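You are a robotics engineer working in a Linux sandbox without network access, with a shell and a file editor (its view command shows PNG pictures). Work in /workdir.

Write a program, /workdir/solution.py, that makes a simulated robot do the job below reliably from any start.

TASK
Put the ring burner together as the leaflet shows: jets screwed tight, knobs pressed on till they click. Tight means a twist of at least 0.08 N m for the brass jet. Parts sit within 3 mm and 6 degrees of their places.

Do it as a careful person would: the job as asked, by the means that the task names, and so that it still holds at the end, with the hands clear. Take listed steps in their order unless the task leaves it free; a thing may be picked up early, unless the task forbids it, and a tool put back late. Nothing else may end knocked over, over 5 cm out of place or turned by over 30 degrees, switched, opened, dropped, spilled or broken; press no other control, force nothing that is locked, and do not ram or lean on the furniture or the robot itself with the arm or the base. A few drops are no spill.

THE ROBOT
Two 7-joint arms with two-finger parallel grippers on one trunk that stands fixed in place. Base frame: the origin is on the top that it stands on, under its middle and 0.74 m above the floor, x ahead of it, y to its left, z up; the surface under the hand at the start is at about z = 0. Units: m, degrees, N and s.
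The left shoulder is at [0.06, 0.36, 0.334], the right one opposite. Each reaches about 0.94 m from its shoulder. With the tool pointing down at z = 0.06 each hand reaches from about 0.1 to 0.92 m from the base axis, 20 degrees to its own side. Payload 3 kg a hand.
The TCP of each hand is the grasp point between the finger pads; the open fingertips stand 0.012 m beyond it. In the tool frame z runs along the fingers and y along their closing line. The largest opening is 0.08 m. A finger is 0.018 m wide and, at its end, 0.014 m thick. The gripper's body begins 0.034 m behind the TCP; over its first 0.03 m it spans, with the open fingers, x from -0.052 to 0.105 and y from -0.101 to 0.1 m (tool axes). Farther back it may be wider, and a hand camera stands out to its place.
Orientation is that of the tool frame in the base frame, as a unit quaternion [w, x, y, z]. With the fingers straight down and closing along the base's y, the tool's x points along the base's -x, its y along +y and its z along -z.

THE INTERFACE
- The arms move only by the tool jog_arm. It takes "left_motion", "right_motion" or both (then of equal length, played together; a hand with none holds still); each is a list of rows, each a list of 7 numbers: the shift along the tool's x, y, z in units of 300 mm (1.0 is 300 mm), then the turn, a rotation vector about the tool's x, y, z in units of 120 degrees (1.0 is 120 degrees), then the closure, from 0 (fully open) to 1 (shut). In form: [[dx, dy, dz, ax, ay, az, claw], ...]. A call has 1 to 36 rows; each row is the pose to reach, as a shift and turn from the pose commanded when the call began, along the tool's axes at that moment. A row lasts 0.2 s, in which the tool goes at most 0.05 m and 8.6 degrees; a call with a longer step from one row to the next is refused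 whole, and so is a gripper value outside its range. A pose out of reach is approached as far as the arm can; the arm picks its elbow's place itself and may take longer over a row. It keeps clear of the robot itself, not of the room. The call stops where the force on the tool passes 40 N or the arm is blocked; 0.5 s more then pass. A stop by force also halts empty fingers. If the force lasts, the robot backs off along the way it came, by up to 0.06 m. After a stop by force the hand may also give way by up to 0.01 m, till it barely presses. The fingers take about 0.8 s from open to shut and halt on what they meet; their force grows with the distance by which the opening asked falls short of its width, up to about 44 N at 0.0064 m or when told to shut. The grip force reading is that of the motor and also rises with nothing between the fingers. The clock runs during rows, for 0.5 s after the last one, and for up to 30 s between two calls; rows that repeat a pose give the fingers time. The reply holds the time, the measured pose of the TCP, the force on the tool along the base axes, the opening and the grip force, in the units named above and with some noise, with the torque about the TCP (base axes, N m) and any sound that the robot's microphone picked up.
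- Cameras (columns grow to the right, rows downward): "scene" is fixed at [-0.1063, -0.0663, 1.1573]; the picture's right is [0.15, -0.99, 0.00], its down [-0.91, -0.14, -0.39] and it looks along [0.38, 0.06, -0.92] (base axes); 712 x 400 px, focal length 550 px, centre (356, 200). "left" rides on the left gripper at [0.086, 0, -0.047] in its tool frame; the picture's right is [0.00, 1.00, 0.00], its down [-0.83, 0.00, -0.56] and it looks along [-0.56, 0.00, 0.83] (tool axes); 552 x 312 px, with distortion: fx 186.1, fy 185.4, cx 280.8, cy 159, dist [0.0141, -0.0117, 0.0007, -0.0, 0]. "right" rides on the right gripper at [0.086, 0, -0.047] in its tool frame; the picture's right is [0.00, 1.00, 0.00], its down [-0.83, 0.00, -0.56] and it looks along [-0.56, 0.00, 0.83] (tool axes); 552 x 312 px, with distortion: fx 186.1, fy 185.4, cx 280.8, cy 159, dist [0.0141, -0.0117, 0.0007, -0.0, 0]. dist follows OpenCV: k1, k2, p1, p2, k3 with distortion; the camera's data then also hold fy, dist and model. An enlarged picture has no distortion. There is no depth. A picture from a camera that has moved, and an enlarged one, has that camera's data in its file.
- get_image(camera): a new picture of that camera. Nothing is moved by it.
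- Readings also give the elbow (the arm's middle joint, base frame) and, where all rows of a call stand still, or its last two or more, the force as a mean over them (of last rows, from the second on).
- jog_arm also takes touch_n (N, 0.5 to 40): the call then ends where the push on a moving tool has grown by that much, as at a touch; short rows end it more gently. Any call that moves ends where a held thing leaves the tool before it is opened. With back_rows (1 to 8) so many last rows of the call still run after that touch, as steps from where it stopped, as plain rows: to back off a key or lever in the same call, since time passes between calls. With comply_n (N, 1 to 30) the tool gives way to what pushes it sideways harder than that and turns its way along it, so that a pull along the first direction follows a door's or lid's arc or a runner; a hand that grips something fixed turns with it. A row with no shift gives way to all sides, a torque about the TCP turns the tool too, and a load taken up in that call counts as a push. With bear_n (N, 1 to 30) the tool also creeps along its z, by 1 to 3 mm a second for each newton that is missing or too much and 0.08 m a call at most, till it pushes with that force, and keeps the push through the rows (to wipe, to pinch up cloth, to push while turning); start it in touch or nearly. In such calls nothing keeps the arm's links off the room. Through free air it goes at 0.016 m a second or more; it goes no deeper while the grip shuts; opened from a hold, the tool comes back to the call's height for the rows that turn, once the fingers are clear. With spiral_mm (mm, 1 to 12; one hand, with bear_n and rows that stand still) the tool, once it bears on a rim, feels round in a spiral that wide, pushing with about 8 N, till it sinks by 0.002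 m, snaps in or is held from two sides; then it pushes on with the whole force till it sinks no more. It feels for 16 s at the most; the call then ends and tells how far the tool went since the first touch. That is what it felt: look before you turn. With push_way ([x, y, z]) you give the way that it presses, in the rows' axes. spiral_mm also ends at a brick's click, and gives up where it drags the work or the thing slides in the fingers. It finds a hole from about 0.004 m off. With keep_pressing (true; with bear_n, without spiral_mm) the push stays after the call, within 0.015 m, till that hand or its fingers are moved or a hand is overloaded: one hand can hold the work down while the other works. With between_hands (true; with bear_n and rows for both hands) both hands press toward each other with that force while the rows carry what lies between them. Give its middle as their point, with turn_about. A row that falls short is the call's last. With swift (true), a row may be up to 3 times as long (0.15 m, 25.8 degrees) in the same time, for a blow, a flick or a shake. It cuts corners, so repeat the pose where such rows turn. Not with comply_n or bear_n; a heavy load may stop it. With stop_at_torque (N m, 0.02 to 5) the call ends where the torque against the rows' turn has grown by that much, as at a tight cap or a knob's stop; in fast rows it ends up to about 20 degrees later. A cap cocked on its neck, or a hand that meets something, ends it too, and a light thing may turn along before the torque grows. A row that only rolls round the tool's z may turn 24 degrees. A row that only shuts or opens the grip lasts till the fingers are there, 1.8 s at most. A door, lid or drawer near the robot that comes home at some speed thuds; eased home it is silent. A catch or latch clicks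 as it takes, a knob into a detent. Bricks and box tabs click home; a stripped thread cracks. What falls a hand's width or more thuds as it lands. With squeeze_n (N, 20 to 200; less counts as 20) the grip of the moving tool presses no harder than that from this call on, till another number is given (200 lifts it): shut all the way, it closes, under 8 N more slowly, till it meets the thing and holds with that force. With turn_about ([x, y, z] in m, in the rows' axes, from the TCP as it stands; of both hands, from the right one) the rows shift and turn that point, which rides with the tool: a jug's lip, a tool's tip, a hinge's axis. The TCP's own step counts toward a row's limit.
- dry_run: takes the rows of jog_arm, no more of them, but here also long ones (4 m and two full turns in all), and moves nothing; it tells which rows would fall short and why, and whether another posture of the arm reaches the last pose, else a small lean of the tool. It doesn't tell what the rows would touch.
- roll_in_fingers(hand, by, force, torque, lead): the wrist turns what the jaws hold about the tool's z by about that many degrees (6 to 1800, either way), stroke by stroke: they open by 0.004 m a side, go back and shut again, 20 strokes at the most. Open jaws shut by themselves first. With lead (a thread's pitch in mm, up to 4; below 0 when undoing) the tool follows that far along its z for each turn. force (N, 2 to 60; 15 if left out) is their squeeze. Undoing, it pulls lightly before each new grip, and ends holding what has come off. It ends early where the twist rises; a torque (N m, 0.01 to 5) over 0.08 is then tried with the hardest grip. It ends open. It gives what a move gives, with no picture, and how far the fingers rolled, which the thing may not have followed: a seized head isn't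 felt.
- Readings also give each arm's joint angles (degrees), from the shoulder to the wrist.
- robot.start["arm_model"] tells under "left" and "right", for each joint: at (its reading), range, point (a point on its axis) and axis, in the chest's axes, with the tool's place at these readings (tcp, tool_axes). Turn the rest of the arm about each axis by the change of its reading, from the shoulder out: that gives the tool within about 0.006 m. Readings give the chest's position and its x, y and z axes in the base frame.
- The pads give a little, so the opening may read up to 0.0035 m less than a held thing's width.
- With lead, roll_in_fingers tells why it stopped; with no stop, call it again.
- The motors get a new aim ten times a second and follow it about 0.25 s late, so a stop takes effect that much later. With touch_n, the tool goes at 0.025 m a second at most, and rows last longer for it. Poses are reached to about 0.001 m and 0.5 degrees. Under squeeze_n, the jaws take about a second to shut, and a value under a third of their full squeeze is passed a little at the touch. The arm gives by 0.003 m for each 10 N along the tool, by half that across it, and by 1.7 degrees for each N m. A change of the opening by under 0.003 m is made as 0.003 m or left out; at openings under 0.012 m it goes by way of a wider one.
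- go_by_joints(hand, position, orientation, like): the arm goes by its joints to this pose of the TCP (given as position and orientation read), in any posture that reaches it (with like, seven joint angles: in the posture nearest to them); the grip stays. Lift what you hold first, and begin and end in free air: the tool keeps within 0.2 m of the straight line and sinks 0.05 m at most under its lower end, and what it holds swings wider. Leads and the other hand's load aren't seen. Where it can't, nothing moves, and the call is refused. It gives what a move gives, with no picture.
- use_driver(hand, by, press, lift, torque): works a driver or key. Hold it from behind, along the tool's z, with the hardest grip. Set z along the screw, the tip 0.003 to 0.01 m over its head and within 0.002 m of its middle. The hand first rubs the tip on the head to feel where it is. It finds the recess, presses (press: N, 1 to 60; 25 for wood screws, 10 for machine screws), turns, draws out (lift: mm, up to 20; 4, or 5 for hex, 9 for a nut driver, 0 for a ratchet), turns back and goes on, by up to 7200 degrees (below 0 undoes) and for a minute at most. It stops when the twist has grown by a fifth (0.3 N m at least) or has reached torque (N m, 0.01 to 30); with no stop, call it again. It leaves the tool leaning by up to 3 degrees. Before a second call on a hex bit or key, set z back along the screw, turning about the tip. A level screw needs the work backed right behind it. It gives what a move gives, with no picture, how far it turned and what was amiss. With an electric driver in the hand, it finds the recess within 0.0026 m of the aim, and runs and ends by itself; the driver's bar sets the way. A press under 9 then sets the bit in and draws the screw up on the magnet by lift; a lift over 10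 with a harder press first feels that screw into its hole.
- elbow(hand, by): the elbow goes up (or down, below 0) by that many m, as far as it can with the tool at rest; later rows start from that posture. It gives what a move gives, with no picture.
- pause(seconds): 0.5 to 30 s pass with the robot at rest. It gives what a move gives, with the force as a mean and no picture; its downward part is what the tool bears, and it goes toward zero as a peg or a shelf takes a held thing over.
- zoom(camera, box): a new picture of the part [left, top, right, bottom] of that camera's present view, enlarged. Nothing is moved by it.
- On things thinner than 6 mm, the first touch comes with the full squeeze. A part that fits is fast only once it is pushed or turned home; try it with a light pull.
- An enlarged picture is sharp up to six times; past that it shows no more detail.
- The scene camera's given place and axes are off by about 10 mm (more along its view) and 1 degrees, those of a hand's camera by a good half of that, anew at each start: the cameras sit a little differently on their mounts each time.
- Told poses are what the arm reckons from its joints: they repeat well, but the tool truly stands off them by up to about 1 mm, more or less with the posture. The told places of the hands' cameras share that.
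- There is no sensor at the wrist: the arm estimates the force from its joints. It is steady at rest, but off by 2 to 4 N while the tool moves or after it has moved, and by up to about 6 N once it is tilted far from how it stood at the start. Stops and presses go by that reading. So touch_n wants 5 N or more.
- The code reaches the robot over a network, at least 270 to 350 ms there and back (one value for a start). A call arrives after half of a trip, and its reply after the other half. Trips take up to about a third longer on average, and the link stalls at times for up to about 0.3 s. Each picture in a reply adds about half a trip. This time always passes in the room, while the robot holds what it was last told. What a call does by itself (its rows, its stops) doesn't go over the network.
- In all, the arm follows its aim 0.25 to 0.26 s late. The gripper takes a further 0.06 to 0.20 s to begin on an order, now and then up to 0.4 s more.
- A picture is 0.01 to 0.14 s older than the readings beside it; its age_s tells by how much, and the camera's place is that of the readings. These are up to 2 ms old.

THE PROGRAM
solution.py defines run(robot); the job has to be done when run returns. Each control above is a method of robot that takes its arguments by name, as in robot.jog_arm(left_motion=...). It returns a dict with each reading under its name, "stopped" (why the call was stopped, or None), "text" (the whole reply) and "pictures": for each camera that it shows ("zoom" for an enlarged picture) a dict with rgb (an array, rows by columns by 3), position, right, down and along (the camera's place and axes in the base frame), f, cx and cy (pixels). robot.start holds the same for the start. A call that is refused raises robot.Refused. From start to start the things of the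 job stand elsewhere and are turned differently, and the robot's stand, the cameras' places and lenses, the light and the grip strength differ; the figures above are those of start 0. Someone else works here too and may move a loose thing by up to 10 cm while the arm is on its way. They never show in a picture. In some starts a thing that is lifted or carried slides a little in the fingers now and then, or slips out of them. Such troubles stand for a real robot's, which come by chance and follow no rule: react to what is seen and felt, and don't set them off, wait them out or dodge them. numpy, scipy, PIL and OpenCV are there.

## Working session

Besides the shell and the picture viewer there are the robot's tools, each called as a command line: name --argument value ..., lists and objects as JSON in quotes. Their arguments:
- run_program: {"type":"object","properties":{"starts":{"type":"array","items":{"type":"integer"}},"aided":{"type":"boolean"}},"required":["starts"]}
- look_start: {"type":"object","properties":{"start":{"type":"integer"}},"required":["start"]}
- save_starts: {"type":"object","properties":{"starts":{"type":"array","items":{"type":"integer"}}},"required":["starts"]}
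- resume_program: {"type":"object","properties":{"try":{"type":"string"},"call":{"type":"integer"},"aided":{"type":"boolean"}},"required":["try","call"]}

Start 0 reads:
time: 0.0
left_position: [0.5438, 0.195, 0.3341]
left_orientation: [0.0, 0.0, 1.0, 0.0]
left_contact_force: [0.0, 0.0, 0.0]
left_ft_torque: [0.0, 0.0, 0.0]
left_finger_gap: 0.08
left_gripper_force: 0.0
left_joint angles: [13.0, -6.3, 5.7, 125.5, 0.7, 60.6, 18.3]
left_elbow: [0.1039, 0.3409, 0.657]
right_position: [0.535, -0.2629, 0.3065]
right_orientation: [0.0, 0.0, 1.0, 0.0]
right_contact_force: [0.0, 0.0, 0.0]
right_ft_torque: [0.0, 0.0, 0.0]
right_finger_gap: 0.08
right_gripper_force: 0.0
right_joint angles: [5.2, -9.1, 6.2, 132.9, 1.2, 56.1, 10.7]
right_elbow: [0.0901, -0.3481, 0.6588]
chest position: [0.0002, 0.0001, 0.3342]
chest axes: [[1.0, 0.0004, 0.0], [-0.0004, 1.0, 0.0], [0.0, 0.0, 1.0]]
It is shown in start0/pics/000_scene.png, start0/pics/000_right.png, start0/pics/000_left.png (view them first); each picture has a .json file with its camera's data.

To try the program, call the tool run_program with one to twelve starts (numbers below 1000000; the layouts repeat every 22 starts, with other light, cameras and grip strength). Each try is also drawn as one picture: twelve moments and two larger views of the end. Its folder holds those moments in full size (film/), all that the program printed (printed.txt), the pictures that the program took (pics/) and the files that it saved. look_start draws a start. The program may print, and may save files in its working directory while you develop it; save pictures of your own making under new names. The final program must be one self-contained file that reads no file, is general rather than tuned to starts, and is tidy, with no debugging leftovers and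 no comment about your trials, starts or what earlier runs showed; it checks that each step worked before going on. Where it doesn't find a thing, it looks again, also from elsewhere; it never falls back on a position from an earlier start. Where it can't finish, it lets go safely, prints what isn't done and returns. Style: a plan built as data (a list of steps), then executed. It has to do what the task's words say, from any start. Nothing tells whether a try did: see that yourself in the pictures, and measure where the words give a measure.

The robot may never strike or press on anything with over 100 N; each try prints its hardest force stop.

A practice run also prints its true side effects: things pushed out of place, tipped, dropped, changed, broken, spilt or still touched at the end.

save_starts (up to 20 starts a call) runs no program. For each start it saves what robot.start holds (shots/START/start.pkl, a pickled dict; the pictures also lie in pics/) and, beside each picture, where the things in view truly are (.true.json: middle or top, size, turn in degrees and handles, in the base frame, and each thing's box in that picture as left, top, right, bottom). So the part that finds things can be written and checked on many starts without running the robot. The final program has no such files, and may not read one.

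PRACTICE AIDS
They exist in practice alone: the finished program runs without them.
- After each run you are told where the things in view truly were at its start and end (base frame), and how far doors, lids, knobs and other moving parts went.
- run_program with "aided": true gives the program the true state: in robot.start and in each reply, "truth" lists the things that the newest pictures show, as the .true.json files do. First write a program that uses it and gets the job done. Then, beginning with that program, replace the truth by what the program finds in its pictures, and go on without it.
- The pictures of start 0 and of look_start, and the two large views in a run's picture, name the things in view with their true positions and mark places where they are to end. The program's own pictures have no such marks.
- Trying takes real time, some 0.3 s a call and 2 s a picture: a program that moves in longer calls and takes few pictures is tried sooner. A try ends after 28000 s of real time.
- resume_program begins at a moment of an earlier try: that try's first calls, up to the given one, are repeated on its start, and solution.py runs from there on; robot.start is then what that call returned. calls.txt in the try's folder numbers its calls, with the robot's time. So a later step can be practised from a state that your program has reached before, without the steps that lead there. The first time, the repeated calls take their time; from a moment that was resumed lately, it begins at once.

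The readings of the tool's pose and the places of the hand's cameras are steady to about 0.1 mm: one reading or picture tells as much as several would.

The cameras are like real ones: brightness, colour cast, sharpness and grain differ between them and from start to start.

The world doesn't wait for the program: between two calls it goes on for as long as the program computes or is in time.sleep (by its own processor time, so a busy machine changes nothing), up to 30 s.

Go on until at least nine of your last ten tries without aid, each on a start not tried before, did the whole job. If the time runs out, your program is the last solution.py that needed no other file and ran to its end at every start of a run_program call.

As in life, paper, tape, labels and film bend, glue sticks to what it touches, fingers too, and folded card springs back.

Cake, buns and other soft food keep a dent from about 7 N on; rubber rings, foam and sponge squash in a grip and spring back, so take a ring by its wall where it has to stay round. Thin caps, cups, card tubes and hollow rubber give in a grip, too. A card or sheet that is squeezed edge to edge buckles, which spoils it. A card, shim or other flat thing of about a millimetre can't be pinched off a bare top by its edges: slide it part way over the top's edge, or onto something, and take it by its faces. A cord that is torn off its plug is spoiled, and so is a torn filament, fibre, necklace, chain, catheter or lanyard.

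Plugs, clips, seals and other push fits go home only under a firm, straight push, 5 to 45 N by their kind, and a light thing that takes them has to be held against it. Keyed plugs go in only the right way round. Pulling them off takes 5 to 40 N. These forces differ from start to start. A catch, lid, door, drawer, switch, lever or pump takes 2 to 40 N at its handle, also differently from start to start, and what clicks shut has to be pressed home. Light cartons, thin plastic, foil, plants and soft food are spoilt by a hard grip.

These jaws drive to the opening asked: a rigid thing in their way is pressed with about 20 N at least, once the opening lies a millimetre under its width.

```bash
cd /workdir; ls -laR . | head -50; cat start0/pics/*.json; nproc; free -g; python3 -V
```

```text
.:
total 16
drwxr-xr-x  4 agent agent 4096 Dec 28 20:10 .
drwxr-xr-x 22 root  root  4096 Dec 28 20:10 ..
drwxr-xr-x  2 agent agent 4096 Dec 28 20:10 pics
drwxr-xr-x  3 agent agent 4096 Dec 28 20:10 start0

./pics:
total 8
drwxr-xr-x 2 agent agent 4096 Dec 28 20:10 .
drwxr-xr-x 4 agent agent 4096 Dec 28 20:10 ..

./start0:
total 12
drwxr-xr-x 3 agent agent 4096 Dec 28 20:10 .
drwxr-xr-x 4 agent agent 4096 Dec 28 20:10 ..
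drwxr-xr-x 2 agent agent 4096 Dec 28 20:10 pics

./start0/pics:
total 928
drwxr-xr-x 2 agent agent   4096 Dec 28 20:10 .
drwxr-xr-x 3 agent agent   4096 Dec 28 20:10 ..
-rw-r--r-- 1 agent agent    273 Jan  1  1970 000_left.json
-rw-r--r-- 1 agent agent 256660 Jan  1  1970 000_left.png
-rw-r--r-- 1 agent agent    269 Jan  1  1970 000_right.json
-rw-r--r-- 1 agent agent 242219 Jan  1  1970 000_right.png
-rw-r--r-- 1 agent agent    200 Jan  1  1970 000_scene.json
-rw-r--r-- 1 agent agent 422541 Jan  1  1970 000_scene.png
{"position": [0.4574, 0.1953, 0.3816], "right": [-0.0004, 1.0, -0.0004], "down": [0.8264, 0.0006, 0.5631], "along": [0.5631, -0.0001, -0.8264], "f": 186.1, "cx": 280.8, "cy": 159.0, "fy": 185.4, "dist": [0.0141, -0.0117, 0.0007, -0.0, 0], "model": "radial", "age_s": 0.028}{"position": [0.4493, -0.2636, 0.3535], "right": [-0.0004, 1.0, -0.0002], "down": [0.8265, 0.0004, 0.563], "along": [0.563, -0.0, -0.8265], "f": 186.1, "cx": 280.8, "cy": 159.0, "fy": 185.4, "dist": [0.0141, -0.0117, 0.0007, -0.0, 0], "model": "radial", "age_s": 0.032}{"position": [-0.1063, -0.0663, 1.1573], "right": [0.1485, -0.9889, 0.0], "down": [-0.9119, -0.1369, -0.3869], "along": [0.3826, 0.0574, -0.9221], "f": 549.5, "cx": 356.0, "cy": 200.0, "age_s": 0.049}2
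               total        used        free      shared  buff/cache   available
Mem:               3           0           3           0           0           3
Swap:              0           0           0
Python 3.13.15
```

View /workdir/start0/pics/000_scene.png

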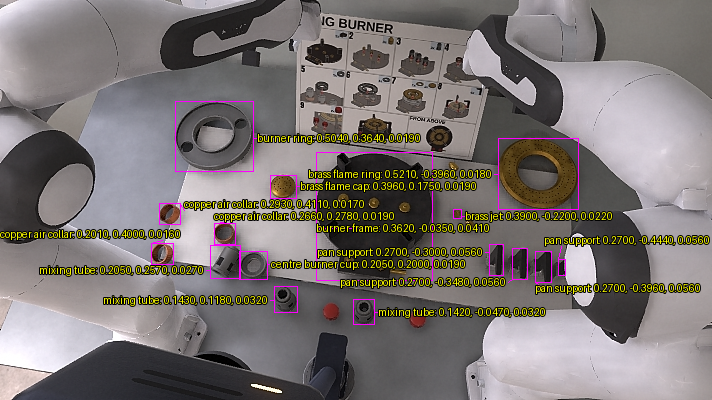

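View /workdir/start0/pics/000_right.png

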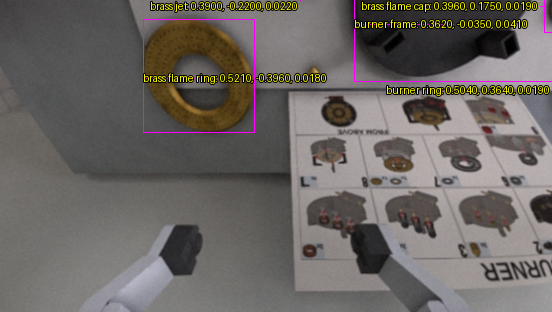

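View /workdir/start0/pics/000_left.png

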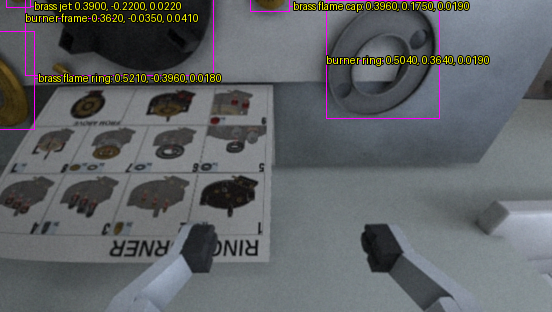

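save_starts --starts '[0,1,2,3,4,5,6,7,8,9,10,11,12,13,14,15,16,17,18,19]'

```text
shots/0: start.pkl, pics/000_scene.true.json, pics/000_right.true.json, pics/000_left.true.json
shots/1: start.pkl, pics/000_scene.true.json, pics/000_right.true.json, pics/000_left.true.json
shots/2: start.pkl, pics/000_scene.true.json, pics/000_right.true.json, pics/000_left.true.json
shots/3: start.pkl, pics/000_scene.true.json, pics/000_right.true.json, pics/000_left.true.json
shots/4: start.pkl, pics/000_scene.true.json, pics/000_right.true.json, pics/000_left.true.json
shots/5: start.pkl, pics/000_scene.true.json, pics/000_right.true.json, pics/000_left.true.json
shots/6: start.pkl, pics/000_scene.true.json, pics/000_right.true.json, pics/000_left.true.json
shots/7: start.pkl, pics/000_scene.true.json, pics/000_right.true.json, pics/000_left.true.json
shots/8: start.pkl, pics/000_scene.true.json, pics/000_right.true.json, pics/000_left.true.json
shots/9: start.pkl, pics/000_scene.true.json, pics/000_right.true.json, pics/000_left.true.json
shots/10: start.pkl, pics/000_scene.true.json, pics/000_right.true.json, pics/000_left.true.json
shots/11: start.pkl, pics/000_scene.true.json, pics/000_right.true.json, pics/000_left.true.json
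shots/12: start.pkl, pics/000_scene.true.json, pics/000_right.true.json, pics/000_left.true.json
shots/13: start.pkl, pics/000_scene.true.json, pics/000_right.true.json, pics/000_left.true.json
shots/14: start.pkl, pics/000_scene.true.json, pics/000_right.true.json, pics/000_left.true.json
shots/15: start.pkl, pics/000_scene.true.json, pics/000_right.true.json, pics/000_left.true.json
shots/16: start.pkl, pics/000_scene.true.json, pics/000_right.true.json, pics/000_left.true.json
shots/17: start.pkl, pics/000_scene.true.json, pics/000_right.true.json, pics/000_left.true.json
shots/18: start.pkl, pics/000_scene.true.json, pics/000_right.true.json, pics/000_left.true.json
shots/19: start.pkl, pics/000_scene.true.json, pics/000_right.true.json, pics/000_left.true.json
```

look_start --start 1

```text
time: 0.0
left_position: [0.6226, -0.0862, 0.2903]
left_orientation: [0.0, 0.0, 1.0, 0.0]
left_contact_force: [0.0, 0.0, 0.0]
left_ft_torque: [0.0, 0.0, 0.0]
left_finger_gap: 0.08
left_gripper_force: 0.1
left_joint angles: [34.9, 33.1, 4.8, 77.4, -2.8, 69.6, 39.9]
left_elbow: [0.254, 0.2158, 0.5539]
right_position: [0.3718, -0.4636, 0.3329]
right_orientation: [0.0, -0.002, 1.0, 0.0]
right_contact_force: [0.0, 0.0, 0.0]
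right_ft_torque: [0.0, 0.0, 0.0]
right_finger_gap: 0.08
right_gripper_force: 0.0
right_joint angles: [-18.2, -40.5, -0.2, 155.5, -0.2, 65.0, -18.4]
right_elbow: [-0.0749, -0.3161, 0.628]
chest position: [-0.0001, -0.0, 0.3339]
chest axes: [[1.0, 0.0004, 0.0], [-0.0004, 1.0, 0.0], [0.0, 0.0, 1.0]]
head pan, tilt: [-2.3, 64.6]
pictures: runs/002_start1/pics/000_scene.png, runs/002_start1/pics/000_right.png, runs/002_start1/pics/000_left.png
```

```bash
cd /workdir; ls -R shots/0 runs; cat shots/0/pics/000_scene.true.json; echo; python3 -c "
import pickle
s=pickle.load(open('shots/0/start.pkl','rb'))
for k,v in s.items():
    if k=='pictures':
        for c,p in v.items(): print(c,{a:(b.shape if a=='rgb' else b) for a,b in p.items()})
    else: print(k,repr(v))
"; pip list 2>/dev/null
```

```text
runs:
002_start1

runs/002_start1:
pics

runs/002_start1/pics:
000_left.json
000_left.png
000_right.json
000_right.png
000_scene.json
000_scene.png

shots/0:
pics
start.pkl

shots/0/pics:
000_left.json
000_left.png
000_left.true.json
000_right.json
000_right.png
000_right.true.json
000_scene.json
000_scene.png
000_scene.true.json
{"time_s": 0.0, "things": [{"name": "burner frame", "centre": [0.362, -0.035, 0.041], "size": [0.256, 0.293, 0.062], "yaw": -90.0, "tilt": 0, "foot_top_z": [0.01, 0.072], "box": [316, 152, 432, 280]}, {"name": "mixing tube", "centre": [0.205, 0.257, 0.027], "size": [0.044, 0.042, 0.063], "yaw": -107.0, "tilt": 90, "foot_top_z": [0.0, 0.055], "box": [210, 245, 240, 278]}, {"name": "copper air collar", "centre": [0.201, 0.4, 0.016], "size": [0.044, 0.044, 0.018], "yaw": 0.0, "tilt": 22, "foot_top_z": [-0.003, 0.036], "box": [151, 243, 173, 264]}, {"name": "mixing tube", "centre": [0.143, 0.118, 0.032], "size": [0.044, 0.042, 0.063], "yaw": 144.0, "tilt": 0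, "foot_top_z": [0.0, 0.063], "box": [274, 286, 297, 312]}, {"name": "copper air collar", "centre": [0.266, 0.278, 0.019], "size": [0.044, 0.044, 0.018], "yaw": -71.0, "tilt": 0, "foot_top_z": [0.01, 0.028], "box": [214, 223, 235, 244]}, {"name": "mixing tube", "centre": [0.142, -0.047, 0.032], "size": [0.044, 0.042, 0.063], "yaw": -132.0, "tilt": 0, "foot_top_z": [0.0, 0.063], "box": [353, 299, 374, 324]}, {"name": "copper air collar", "centre": [0.293, 0.411, 0.017], "size": [0.044, 0.044, 0.018], "yaw": 157.0, "tilt": 25, "foot_top_z": [-0.003, 0.038], "box": [159, 203, 180, 224]}, {"name": "burner ring", "centre": [0.504, 0.364, 0.019], "size": [0.18, 0.18, 0.018], "yaw": -53.0, "tilt": 0, "foot_top_z": [0.01, 0.028], "box": [175, 101, 253, 171]}, {"name": "centre burner cup", "centre": [0.205, 0.2, 0.019], "size": [0.056, 0.055, 0.018], "yaw": 161.0, "tilt": 0, "foot_top_z": [0.01, 0.028], "box": [239, 251, 267, 279]}, {"name": "brass flame ring", "centre": [0.521, -0.396, 0.018], "size": [0.18, 0.18, 0.016], "yaw": -88.0, "tilt": 0, "foot_top_z": [0.01, 0.026], "box": [498, 138, 578, 209]}, {"name": "brass flame cap", "centre": [0.396, 0.175, 0.019], "size": [0.056, 0.056, 0.018], "yaw": 54.0, "tilt": 0, "foot_top_z": [0.01, 0.028], "box": [270, 175, 296, 198]}, {"name": "pan support", "centre": [0.27, -0.3, 0.056], "size": [0.063, 0.01, 0.092], "yaw": 0.0, "tilt": 0, "foot_top_z": [0.01, 0.102], "box": [489, 244, 503, 275]}, {"name": "pan support", "centre": [0.27, -0.348, 0.056], "size": [0.063, 0.01, 0.092], "yaw": 0.0, "tilt": 0, "foot_top_z": [0.01, 0.102], "box": [512, 248, 527, 279]}, {"name": "pan support", "centre": [0.27, -0.396, 0.056], "size": [0.063, 0.01, 0.092], "yaw": 0.0, "tilt": 0, "foot_top_z": [0.01, 0.102], "box": [535, 251, 551, 282]}, {"name":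 "pan support", "centre": [0.27, -0.444, 0.056], "size": [0.063, 0.01, 0.092], "yaw": 0.0, "tilt": 0, "foot_top_z": [0.01, 0.102], "box": [558, 259, 565, 275]}, {"name": "brass jet", "centre": [0.39, -0.22, 0.022], "size": [0.017, 0.017, 0.024], "yaw": -90.0, "tilt": 0, "foot_top_z": [0.01, 0.034], "box": [453, 209, 461, 218]}]}
stopped None
text 'time: 0.0\nleft_position: [0.5438, 0.195, 0.3341]\nleft_orientation: [0.0, 0.0, 1.0, 0.0]\nleft_contact_force: [0.0, 0.0, 0.0]\nleft_ft_torque: [0.0, 0.0, 0.0]\nleft_finger_gap: 0.08\nleft_gripper_force: 0.0\nleft_joint angles: [13.0, -6.3, 5.7, 125.5, 0.7, 60.6, 18.3]\nleft_elbow: [0.1039, 0.3409, 0.657]\nright_position: [0.535, -0.2629, 0.3065]\nright_orientation: [0.0, 0.0, 1.0, 0.0]\nright_contact_force: [0.0, 0.0, 0.0]\nright_ft_torque: [0.0, 0.0, 0.0]\nright_finger_gap: 0.08\nright_gripper_force: 0.0\nright_joint angles: [5.2, -9.1, 6.2, 132.9, 1.2, 56.1, 10.7]\nright_elbow: [0.0901, -0.3481, 0.6588]\nchest position: [0.0002, 0.0001, 0.3342]\nchest axes: [[1.0, 0.0004, 0.0], [-0.0004, 1.0, 0.0], [0.0, 0.0, 1.0]]'
time 0.0
left_position [0.5438, 0.195, 0.3341]
left_orientation [0.0, 0.0, 1.0, 0.0]
left_contact_force [0.0, 0.0, 0.0]
left_ft_torque [0.0, 0.0, 0.0]
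left_finger_gap 0.08
left_gripper_force 0.0
left_joint angles [13.0, -6.3, 5.7, 125.5, 0.7, 60.6, 18.3]
left_elbow [0.1039, 0.3409, 0.657]
right_position [0.535, -0.2629, 0.3065]
right_orientation [0.0, 0.0, 1.0, 0.0]
right_contact_force [0.0, 0.0, 0.0]
right_ft_torque [0.0, 0.0, 0.0]
right_finger_gap 0.08
right_gripper_force 0.0
right_joint angles [5.2, -9.1, 6.2, 132.9, 1.2, 56.1, 10.7]
right_elbow [0.0901, -0.3481, 0.6588]
chest position [0.0002, 0.0001, 0.3342]
chest axes [[1.0, 0.0004, 0.0], [-0.0004, 1.0, 0.0], [0.0, 0.0, 1.0]]
scene {'position': array([-0.1063, -0.0663,  1.1573]), 'right': array([ 0.1485, -0.9889,  0.    ]), 'down': array([-0.9119, -0.1369, -0.3869]), 'along': array([ 0.3826,  0.0574, -0.9221]), 'f': 549.5, 'cx': 356.0, 'cy': 200.0, 'age_s': 0.049, 'rgb': (400, 712, 3)}
right {'position': array([ 0.4493, -0.2636,  0.3535]), 'right': array([-4.e-04,  1.e+00, -2.e-04]), 'down': array([8.265e-01, 4.000e-04, 5.630e-01]), 'along': array([ 0.563 , -0.    , -0.8265]), 'f': 186.1, 'cx': 280.8, 'cy': 159.0, 'fy': 185.4, 'dist': array([ 0.0141, -0.0117,  0.0007, -0.    ,  0.    ]), 'model': 'radial', 'age_s': 0.032, 'rgb': (312, 552, 3)}
left {'position': array([0.4574, 0.1953, 0.3816]), 'right': array([-4.e-04,  1.e+00, -4.e-04]), 'down': array([8.264e-01, 6.000e-04, 5.631e-01]), 'along': array([ 5.631e-01, -1.000e-04, -8.264e-01]), 'f': 186.1, 'cx': 280.8, 'cy': 159.0, 'fy': 185.4, 'dist': array([ 0.0141, -0.0117,  0.0007, -0.    ,  0.    ]), 'model': 'radial', 'age_s': 0.028, 'rgb': (312, 552, 3)}
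arm_model {'left': {'at': [13.0, -6.25, 5.7, 125.55, 0.71, 60.65, 18.33], 'range': [[-164.0, 164.0], [-99.0, 99.0], [-164.0, 164.0], [6.0, 174.0], [-164.0, 164.0], [-33.0, 179.0], [-209.0, 119.0]], 'point': [[0.06, 0.36, 0.0], [0.06, 0.36, 0.0], [0.0265, 0.3677, 0.3142], [0.1041, 0.3414, 0.3231], [0.46, 0.2225, 0.207], [0.46, 0.2225, 0.207], [0.5436, 0.1948, 0.1]], 'axis': [[0.0, 0.0, -1.0], [0.2249, 0.9744, 0.0], [0.1061, -0.0245, -0.9941], [0.32, 0.9473, 0.0108], [-0.8277, 0.274, 0.4898], [0.3143, 0.9493, -0.0001], [-0.0004, 0.0002, 1.0]], 'slides': [False, False, False, False, False, False, False], 'tcp': [0.5436, 0.1948, 0.0], 'tool_axes': [[-1.0, -0.0002, -0.0004], [-0.0002, 1.0, -0.0002], [0.0004, -0.0002, -1.0]]}, 'right': {'at': [5.2, -9.09, 6.18, 132.93, 1.17, 56.08, 10.66], 'range': [[-164.0, 164.0], [-99.0, 99.0], [-164.0, 164.0], [6.0, 174.0], [-164.0, 164.0], [-33.0, 179.0], [-209.0, 119.0]], 'point': [[0.06, -0.36, 0.0], [0.06, -0.36, 0.0], [0.0103, -0.3645, 0.3121], [0.0902, -0.3483, 0.325], [0.4483, -0.2792, 0.1793], [0.4483, -0.2792, 0.1793], [0.5348, -0.263, 0.0724]], 'axis': [[0.0, 0.0, 1.0], [-0.0907, 0.9959, 0.0], [-0.1573, -0.0143, 0.9875], [-0.1961, 0.9804, -0.017], [0.8158, 0.1534, -0.5577], [-0.1849, 0.9828, -0.0001], [0.0005, 0.0, -1.0]], 'slides': [False, False, False, False, False, False, False], 'tcp': [0.5349, -0.263, -0.0276], 'tool_axes': [[-1.0, 0.0, -0.0005], [0.0, 1.0, 0.0], [0.0005, 0.0, -1.0]]}}
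```

View /workdir/runs/002_start1/pics/000_scene.png

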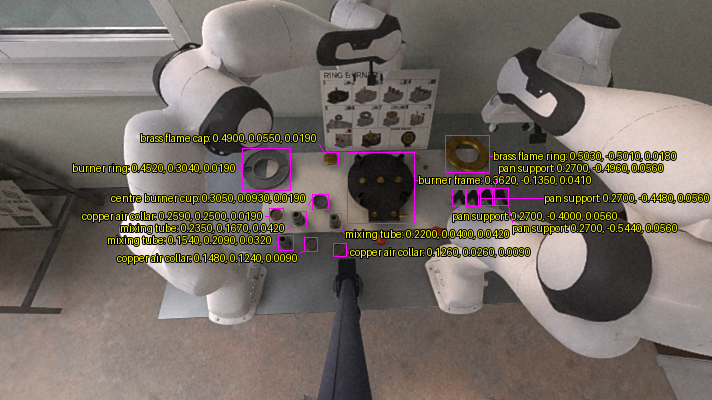

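```bash
cd /workdir; mkdir -p tmp; cat > tmp/sheet.py <<'E'
import pickle,numpy as np,cv2,sys
from PIL import Image
for g in range(0,20,6):
    ims=[]
    for s in range(g,min(g+6,20)):
        d=pickle.load(open(f'shots/{s}/start.pkl','rb'))
        p=d['pictures']['scene'];im=p['rgb'].copy()
        cv2.putText(im,str(s),(5,25),0,1,(255,255,0),2)
        print(s,im.shape,p['position'],p['along'],p['f'],d['left_position'],d['right_position'],d['pictures']['left']['f'],d['pictures']['left']['rgb'].shape, d.get('chest position'))
        im=cv2.resize(im,(712,400))
        ims.append(im)
    while len(ims)<6: ims.append(np.zeros_like(ims[0]))
    Image.fromarray(np.vstack([np.hstack(ims[i:i+2]) for i in (0,2,4)])).save(f'tmp/sheet{g}.png')
E
python3 tmp/sheet.py; pip list 2>/dev/null; python3 -c "import cv2,scipy,numpy;print(cv2.__version__,scipy.__version__,numpy.__version__)"
```

```text
0 (400, 712, 3) [-0.1063 -0.0663  1.1573] [ 0.3826  0.0574 -0.9221] 549.5 [0.5438, 0.195, 0.3341] [0.535, -0.2629, 0.3065] 186.1 (312, 552, 3) [0.0002, 0.0001, 0.3342]
1 (400, 712, 3) [-0.0924 -0.0027  0.8778] [ 0.4285 -0.0169 -0.9034] 258.4 [0.6226, -0.0862, 0.2903] [0.3718, -0.4636, 0.3329] 186.1 (312, 552, 3) [-0.0001, -0.0, 0.3339]
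2 (400, 712, 3) [-0.0519  0.0616  1.1367] [ 0.2324 -0.236  -0.9436] 465.6 [0.4842, -0.0257, 0.289] [0.3232, -0.4377, 0.3583] 186.1 (312, 552, 3) [-0.0, 0.0002, 0.3339]
3 (400, 712, 3) [ 0.0099 -0.0569  1.1736] [ 0.2656 -0.0315 -0.9636] 549.5 [0.4848, -0.0148, 0.3676] [0.4695, -0.3952, 0.3291] 186.1 (312, 552, 3) [0.0001, -0.0001, 0.334]
4 (400, 712, 3) [0.0516 0.104  1.1374] [ 0.1514 -0.2555 -0.9549] 359.2 [0.6284, -0.043, 0.2671] [0.3455, -0.4472, 0.2744] 186.1 (312, 552, 3) [-0.0, 0.0001, 0.334]
5 (400, 712, 3) [-0.1132  0.0204  1.183 ] [ 0.3454 -0.1259 -0.93  ] 549.5 [0.5474, -0.0051, 0.3162] [0.3569, -0.4764, 0.3553] 186.1 (312, 552, 3) [-0.0001, -0.0001, 0.3339]
6 (400, 712, 3) [-0.0632  0.0329  1.1946] [ 0.2361 -0.053  -0.9703] 469.2 [0.5918, 0.0712, 0.3359] [0.538, -0.3773, 0.2792] 186.1 (312, 552, 3) [-0.0, 0.0001, 0.334]
7 (400, 712, 3) [0.0182 0.0245 1.1509] [ 0.2043 -0.1148 -0.9722] 400.7 [0.6804, 0.0352, 0.2806] [0.4564, -0.5178, 0.2911] 186.1 (312, 552, 3) [0.0, -0.0001, 0.3341]
8 (400, 712, 3) [-0.0917 -0.0285  1.1318] [ 0.3354 -0.0837 -0.9384] 549.5 [0.5519, -0.0944, 0.2811] [0.4334, -0.5136, 0.3374] 186.1 (312, 552, 3) [0.0002, -0.0002, 0.334]
9 (400, 712, 3) [-0.0786 -0.1518  1.1678] [ 0.3457  0.1227 -0.9303] 549.5 [0.5585, 0.1804, 0.2815] [0.4686, -0.2944, 0.3636] 186.1 (312, 552, 3) [0.0002, -0.0001, 0.3339]
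10 (400, 712, 3) [0.0167 0.0598 1.1697] [ 0.2821 -0.2247 -0.9327] 459.8 [0.6095, -0.0745, 0.2659] [0.3113, -0.4441, 0.3549] 186.1 (312, 552, 3) [0.0002, 0.0001, 0.3339]
11 (400, 712, 3) [0.0262 0.1146 1.182 ] [ 0.18   -0.2597 -0.9488] 494.2 [0.6199, -0.0179, 0.3663] [0.4043, -0.4747, 0.3655] 186.1 (312, 552, 3) [0.0001, 0.0002, 0.334]
12 (400, 712, 3) [-0.0915  0.3451  1.0574] [ 0.3514 -0.4162 -0.8386] 501.1 [0.61, 0.0106, 0.3032] [0.405, -0.4569, 0.2996] 186.1 (312, 552, 3) [-0.0, 0.0, 0.334]
13 (400, 712, 3) [-0.5832 -1.0118  0.8989] [ 0.6029  0.574  -0.5542] 549.5 [0.6172, -0.0378, 0.3636] [0.4361, -0.3877, 0.3088] 186.1 (312, 552, 3) [-0.0001, -0.0002, 0.334]
14 (400, 712, 3) [-0.187  -0.2825  1.5249] [ 0.3308  0.0221 -0.9435] 549.5 [0.5633, -0.0408, 0.3301] [0.3875, -0.4206, 0.2911] 186.1 (312, 552, 3) [0.0001, 0.0001, 0.3339]
15 (400, 712, 3) [-0.1042 -0.3945  1.5402] [ 0.2281  0.1279 -0.9652] 549.5 [0.6291, -0.0689, 0.284] [0.3868, -0.4841, 0.2641] 186.1 (312, 552, 3) [0.0, -0.0, 0.3342]
16 (400, 712, 3) [ 0.0293 -0.0917  1.2262] [ 0.1454 -0.0207 -0.9892] 464.8 [0.5413, -0.0119, 0.2821] [0.468, -0.4941, 0.27] 186.1 (312, 552, 3) [0.0, -0.0, 0.334]
17 (400, 712, 3) [ 0.0289 -0.0994  1.2323] [ 0.1715  0.0746 -0.9824] 508.4 [0.5739, 0.0954, 0.3288] [0.535, -0.364, 0.3599] 186.1 (312, 552, 3) [0.0001, -0.0, 0.334]
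18 (400, 712, 3) [-0.0764  0.0068  1.2128] [ 0.304 -0.155 -0.94 ] 549.5 [0.549, -0.1099, 0.3018] [0.3827, -0.4136, 0.3465] 186.1 (312, 552, 3) [0.0, 0.0001, 0.3339]
19 (400, 712, 3) [ 0.0323 -0.0104  1.2293] [ 0.2236  0.0263 -0.9743] 468.0 [0.5588, 0.3522, 0.2873] [0.6945, -0.3602, 0.2875] 186.1 (312, 552, 3) [-0.0001, -0.0001, 0.334]
4.12.0 1.16.1 2.3.5
```

View /workdir/tmp/sheet0.png

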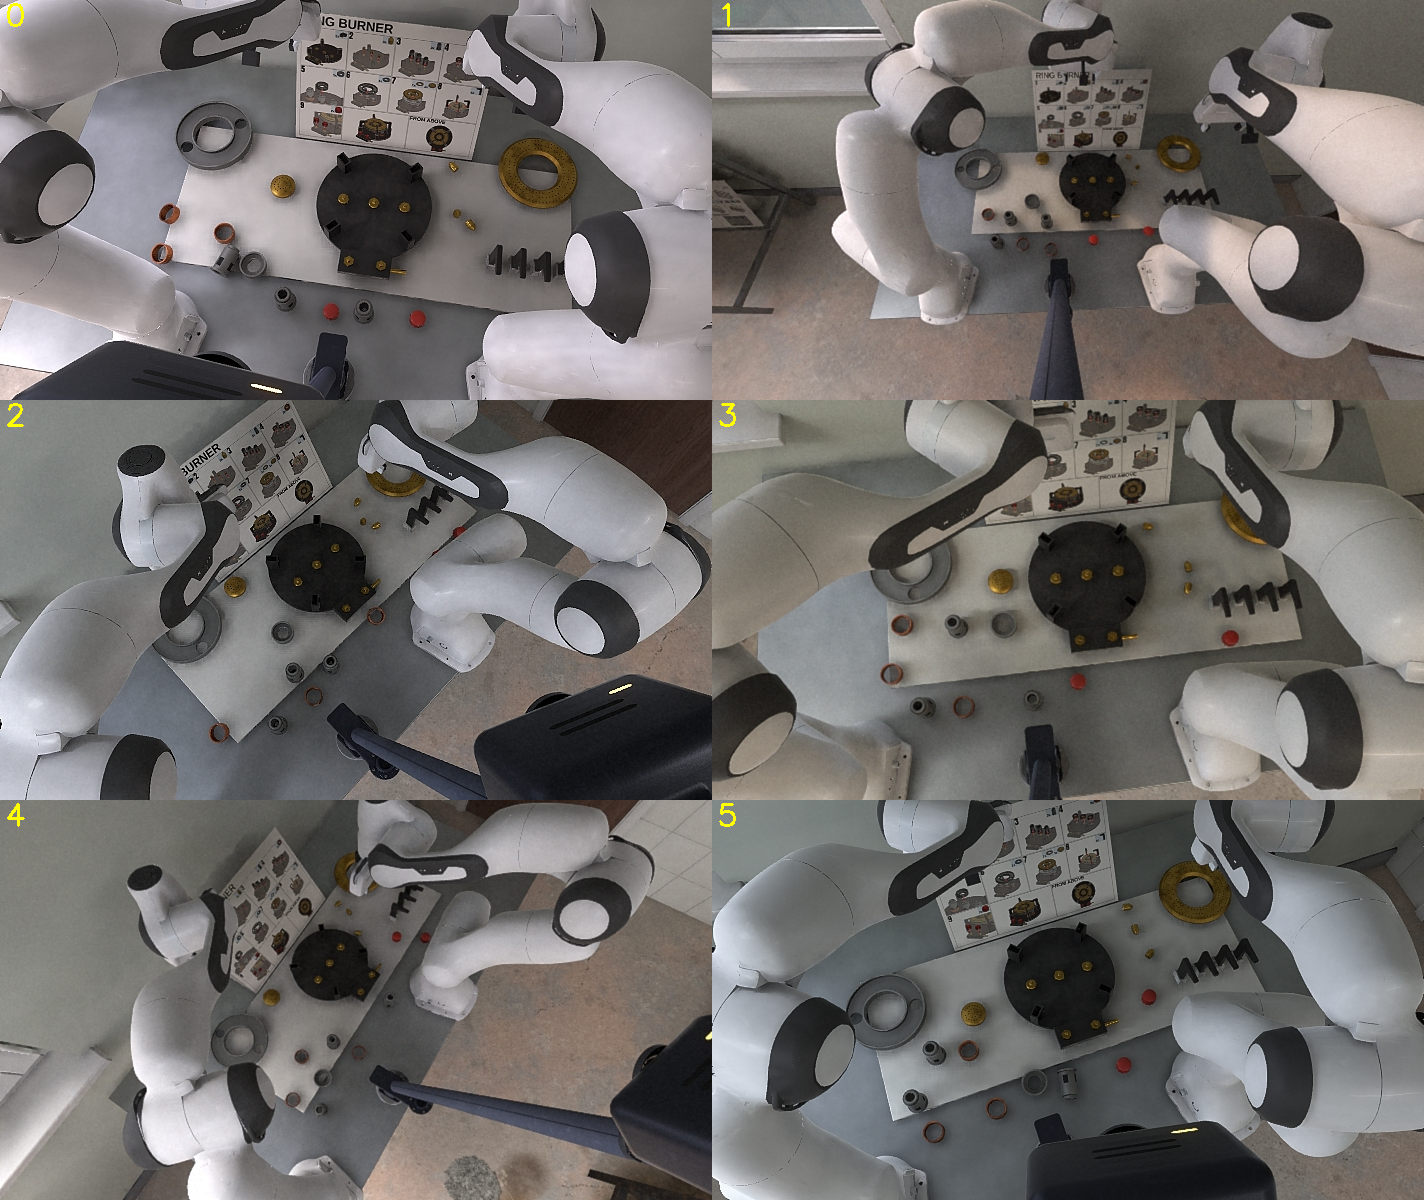

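View /workdir/tmp/sheet6.png

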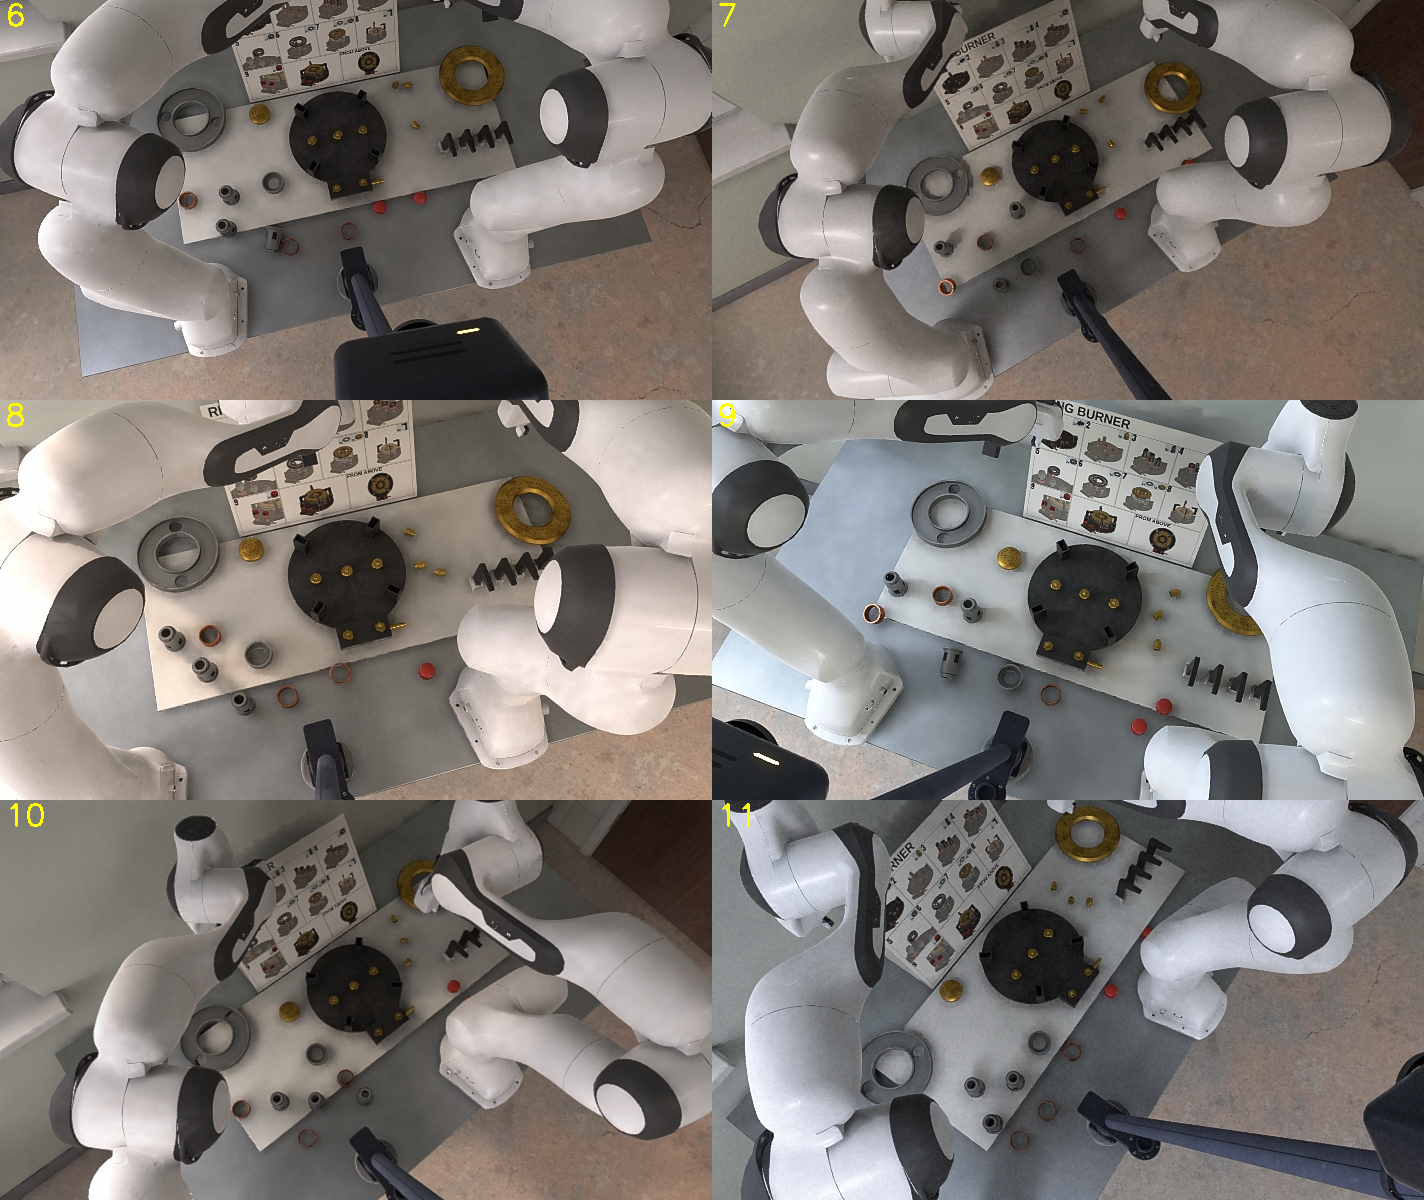

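View /workdir/tmp/sheet12.png

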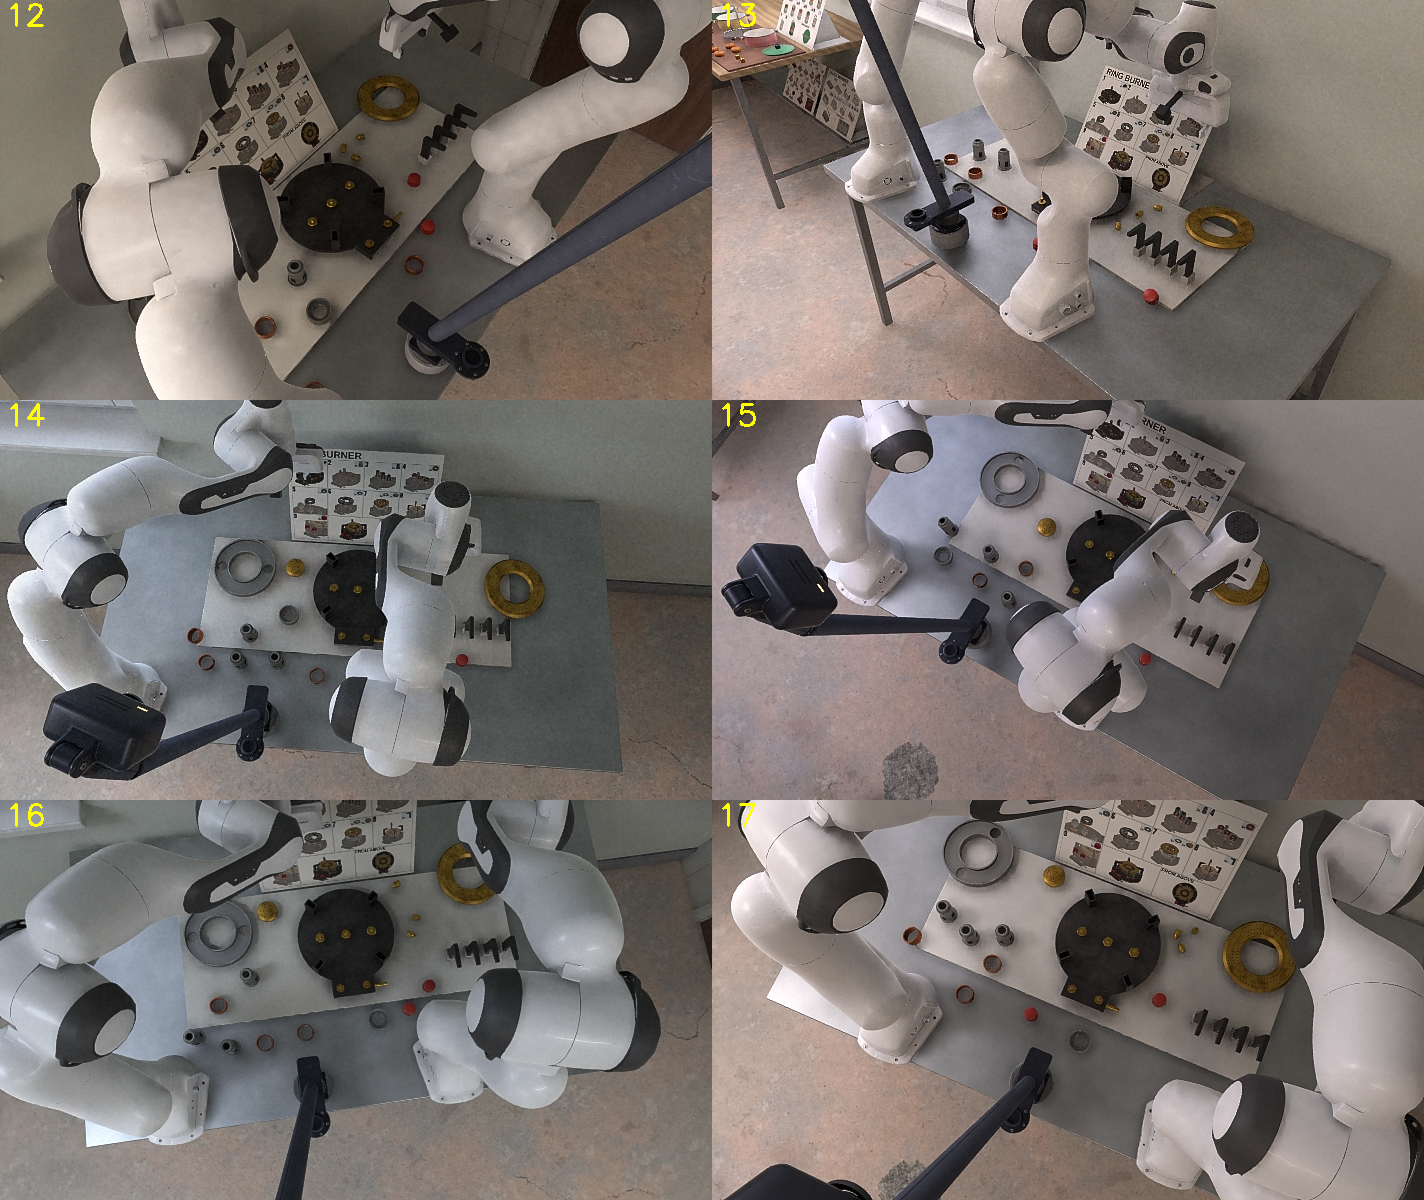

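save_starts --starts '[20,21,22,23,24,25,26,27,28,29,30,31,32,33,34,35,36,37,38,39]'

```text
shots/20: start.pkl, pics/000_scene.true.json, pics/000_right.true.json, pics/000_left.true.json
shots/21: start.pkl, pics/000_scene.true.json, pics/000_right.true.json, pics/000_left.true.json
shots/22: start.pkl, pics/000_scene.true.json, pics/000_right.true.json, pics/000_left.true.json
shots/23: start.pkl, pics/000_scene.true.json, pics/000_right.true.json, pics/000_left.true.json
shots/24: start.pkl, pics/000_scene.true.json, pics/000_right.true.json, pics/000_left.true.json
shots/25: start.pkl, pics/000_scene.true.json, pics/000_right.true.json, pics/000_left.true.json
shots/26: start.pkl, pics/000_scene.true.json, pics/000_right.true.json, pics/000_left.true.json
shots/27: start.pkl, pics/000_scene.true.json, pics/000_right.true.json, pics/000_left.true.json
shots/28: start.pkl, pics/000_scene.true.json, pics/000_right.true.json, pics/000_left.true.json
shots/29: start.pkl, pics/000_scene.true.json, pics/000_right.true.json, pics/000_left.true.json
shots/30: start.pkl, pics/000_scene.true.json, pics/000_right.true.json, pics/000_left.true.json
shots/31: start.pkl, pics/000_scene.true.json, pics/000_right.true.json, pics/000_left.true.json
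shots/32: start.pkl, pics/000_scene.true.json, pics/000_right.true.json, pics/000_left.true.json
shots/33: start.pkl, pics/000_scene.true.json, pics/000_right.true.json, pics/000_left.true.json
shots/34: start.pkl, pics/000_scene.true.json, pics/000_right.true.json, pics/000_left.true.json
shots/35: start.pkl, pics/000_scene.true.json, pics/000_right.true.json, pics/000_left.true.json
shots/36: start.pkl, pics/000_scene.true.json, pics/000_right.true.json, pics/000_left.true.json
shots/37: start.pkl, pics/000_scene.true.json, pics/000_right.true.json, pics/000_left.true.json
shots/38: start.pkl, pics/000_scene.true.json, pics/000_right.true.json, pics/000_left.true.json
shots/39: start.pkl, pics/000_scene.true.json, pics/000_right.true.json, pics/000_left.true.json
```

```bash
cd /workdir; cat > solution.py <<'E'
import numpy as np
from PIL import Image
def run(robot):
    print(robot.start.keys())
    for t in robot.start.get('truth',[]): print(t)
    r=robot.go_by_joints(hand='left',position=[0.35,0.45,0.35],orientation=[0,0,1,0]); print(r['text'])
    r=robot.go_by_joints(hand='right',position=[0.35,-0.55,0.35],orientation=[0,0,1,0]); print(r['text'])
    r=robot.get_image(camera='scene'); print(r['text'])
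    for i,b in enumerate([[290,5,500,165],[295,25,400,105],[385,35,495,115],[295,70,400,150],[385,80,495,160],[300,145,450,290],[430,150,490,240],[140,190,310,320],[470,230,590,300],[310,290,440,335]]):
        r=robot.zoom(camera='scene',box=b); print(r['text']); print({k:(v.shape if k=='rgb' else v) for k,v in r['pictures']['zoom'].items()})
E
```

```text
(no output)
```

run_program --starts '[0]' --aided true

```text
start 0: the program ran to its end; ended at 9 s after 13 calls; force stops 0; side effects: none; picture: runs/004_start0/film.png
truly, at the start (base frame, m): burner frame middle [0.362, -0.035, 0.041], turned -90.0 degrees; mixing tube middle [0.205, 0.257, 0.027], turned -107.0 degrees; copper air collar middle [0.201, 0.4, 0.016], turned 0.0 degrees; mixing tube middle [0.143, 0.118, 0.032], turned 144.0 degrees; copper air collar middle [0.266, 0.278, 0.019], turned -71.0 degrees; mixing tube middle [0.142, -0.047, 0.032], turned -132.0 degrees; copper air collar middle [0.293, 0.411, 0.017], turned 157.0 degrees; burner ring middle [0.504, 0.364, 0.019], turned -53.0 degrees; centre burner cup middle [0.205, 0.2, 0.019], turned 161.0 degrees; brass flame ring middle [0.521, -0.396, 0.018], turned -88.0 degrees; brass flame cap middle [0.396, 0.175, 0.019], turned 54.0 degrees; pan support middle [0.27, -0.3, 0.056], turned 0.0 degrees; pan support middle [0.27, -0.348, 0.056], turned 0.0 degrees; pan support middle [0.27, -0.396, 0.056], turned 0.0 degrees; pan support middle [0.27, -0.444, 0.056], turned 0.0 degrees; brass jet middle [0.39, -0.22, 0.022], turned -90.0 degrees
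truly, at the end (base frame, m): burner frame middle [0.362, -0.035, 0.041], turned -90.0 degrees; mixing tube middle [0.205, 0.257, 0.027], turned -107.0 degrees; mixing tube middle [0.143, 0.118, 0.032], turned 144.0 degrees; copper air collar middle [0.266, 0.278, 0.019], turned -71.0 degrees; mixing tube middle [0.142, -0.047, 0.032], turned -132.0 degrees; copper air collar middle [0.293, 0.411, 0.017], turned 157.0 degrees; burner ring middle [0.504, 0.364, 0.019], turned -53.0 degrees; centre burner cup middle [0.205, 0.2, 0.019], turned 161.0 degrees; brass flame ring middle [0.521, -0.396, 0.018], turned -88.0 degrees; brass flame cap middle [0.396, 0.175, 0.019], turned 54.0 degrees; pan support middle [0.27, -0.3, 0.056], turned 0.0 degrees; pan support middle [0.27, -0.348, 0.056], turned 0.0 degrees; pan support middle [0.27, -0.396, 0.056], turned 0.0 degrees; pan support middle [0.27, -0.444, 0.056], turned 0.0 degrees; brass jet middle [0.39, -0.22, 0.022], turned -90.0 degrees; brass jet middle [0.507, -0.201, 0.018], turned -45.0 degrees
'cy': 875.0, 'age_s': 0.054, 'rgb': (400, 712, 3)}
5.00 times; it has an f, cx and cy of its own
{'position': array([-0.1063, -0.0663,  1.1573]), 'right': array([ 0.1485, -0.9889,  0.    ]), 'down': array([-0.9119, -0.1369, -0.3869]), 'along': array([ 0.3826,  0.0574, -0.9221]), 'f': 2747.5, 'cx': -64.0, 'cy': 825.0, 'age_s': 0.047, 'rgb': (400, 712, 3)}
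5.00 times; it has an f, cx and cy of its own
{'position': array([-0.1063, -0.0663,  1.1573]), 'right': array([ 0.1485, -0.9889,  0.    ]), 'down': array([-0.9119, -0.1369, -0.3869]), 'along': array([ 0.3826,  0.0574, -0.9221]), 'f': 2747.5, 'cx': 398.5, 'cy': 650.0, 'age_s': 0.05, 'rgb': (400, 712, 3)}
5.00 times; it has an f, cx and cy of its own
{'position': array([-0.1063, -0.0663,  1.1573]), 'right': array([ 0.1485, -0.9889,  0.    ]), 'down': array([-0.9119, -0.1369, -0.3869]), 'along': array([ 0.3826,  0.0574, -0.9221]), 'f': 2747.5, 'cx': -64.0, 'cy': 600.0, 'age_s': 0.052, 'rgb': (400, 712, 3)}
2.76 times; it has an f, cx and cy of its own
{'position': array([-0.1063, -0.0663,  1.1573]), 'right': array([ 0.1485, -0.9889,  0.    ]), 'down': array([-0.9119, -0.1369, -0.3869]), 'along': array([ 0.3826,  0.0574, -0.9221]), 'f': 1515.8, 'cx': 303.6, 'cy': 151.7, 'age_s': 0.045, 'rgb': (400, 712, 3)}
4.44 times; it has an f, cx and cy of its own
{'position': array([-0.1063, -0.0663,  1.1573]), 'right': array([ 0.1485, -0.9889,  0.    ]), 'down': array([-0.9119, -0.1369, -0.3869]), 'along': array([ 0.3826,  0.0574, -0.9221]), 'f': 2442.2, 'cx': -106.2, 'cy': 222.2, 'age_s': 0.047, 'rgb': (400, 712, 3)}
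3.08 times; it has an f, cx and cy of its own
{'position': array([-0.1063, -0.0663,  1.1573]), 'right': array([ 0.1485, -0.9889,  0.    ]), 'down': array([-0.9119, -0.1369, -0.3869]), 'along': array([ 0.3826,  0.0574, -0.9221]), 'f': 1690.8, 'cx': 759.1, 'cy': 30.8, 'age_s': 0.04, 'rgb': (400, 712, 3)}
5.71 times; it has an f, cx and cy of its own
{'position': array([-0.1063, -0.0663,  1.1573]), 'right': array([ 0.1485, -0.9889,  0.    ]), 'down': array([-0.9119, -0.1369, -0.3869]), 'along': array([ 0.3826,  0.0574, -0.9221]), 'f': 3140.0, 'cx': -638.3, 'cy': -171.4, 'age_s': 0.033, 'rgb': (400, 712, 3)}
5.48 times; it has an f, cx and cy of its own
{'position': array([-0.1063, -0.0663,  1.1573]), 'right': array([ 0.1485, -0.9889,  0.    ]), 'down': array([-0.9119, -0.1369, -0.3869]), 'along': array([ 0.3826,  0.0574, -0.9221]), 'f': 3009.5, 'cx': 251.9, 'cy': -416.2, 'age_s': 0.035, 'rgb': (400, 712, 3)}
```

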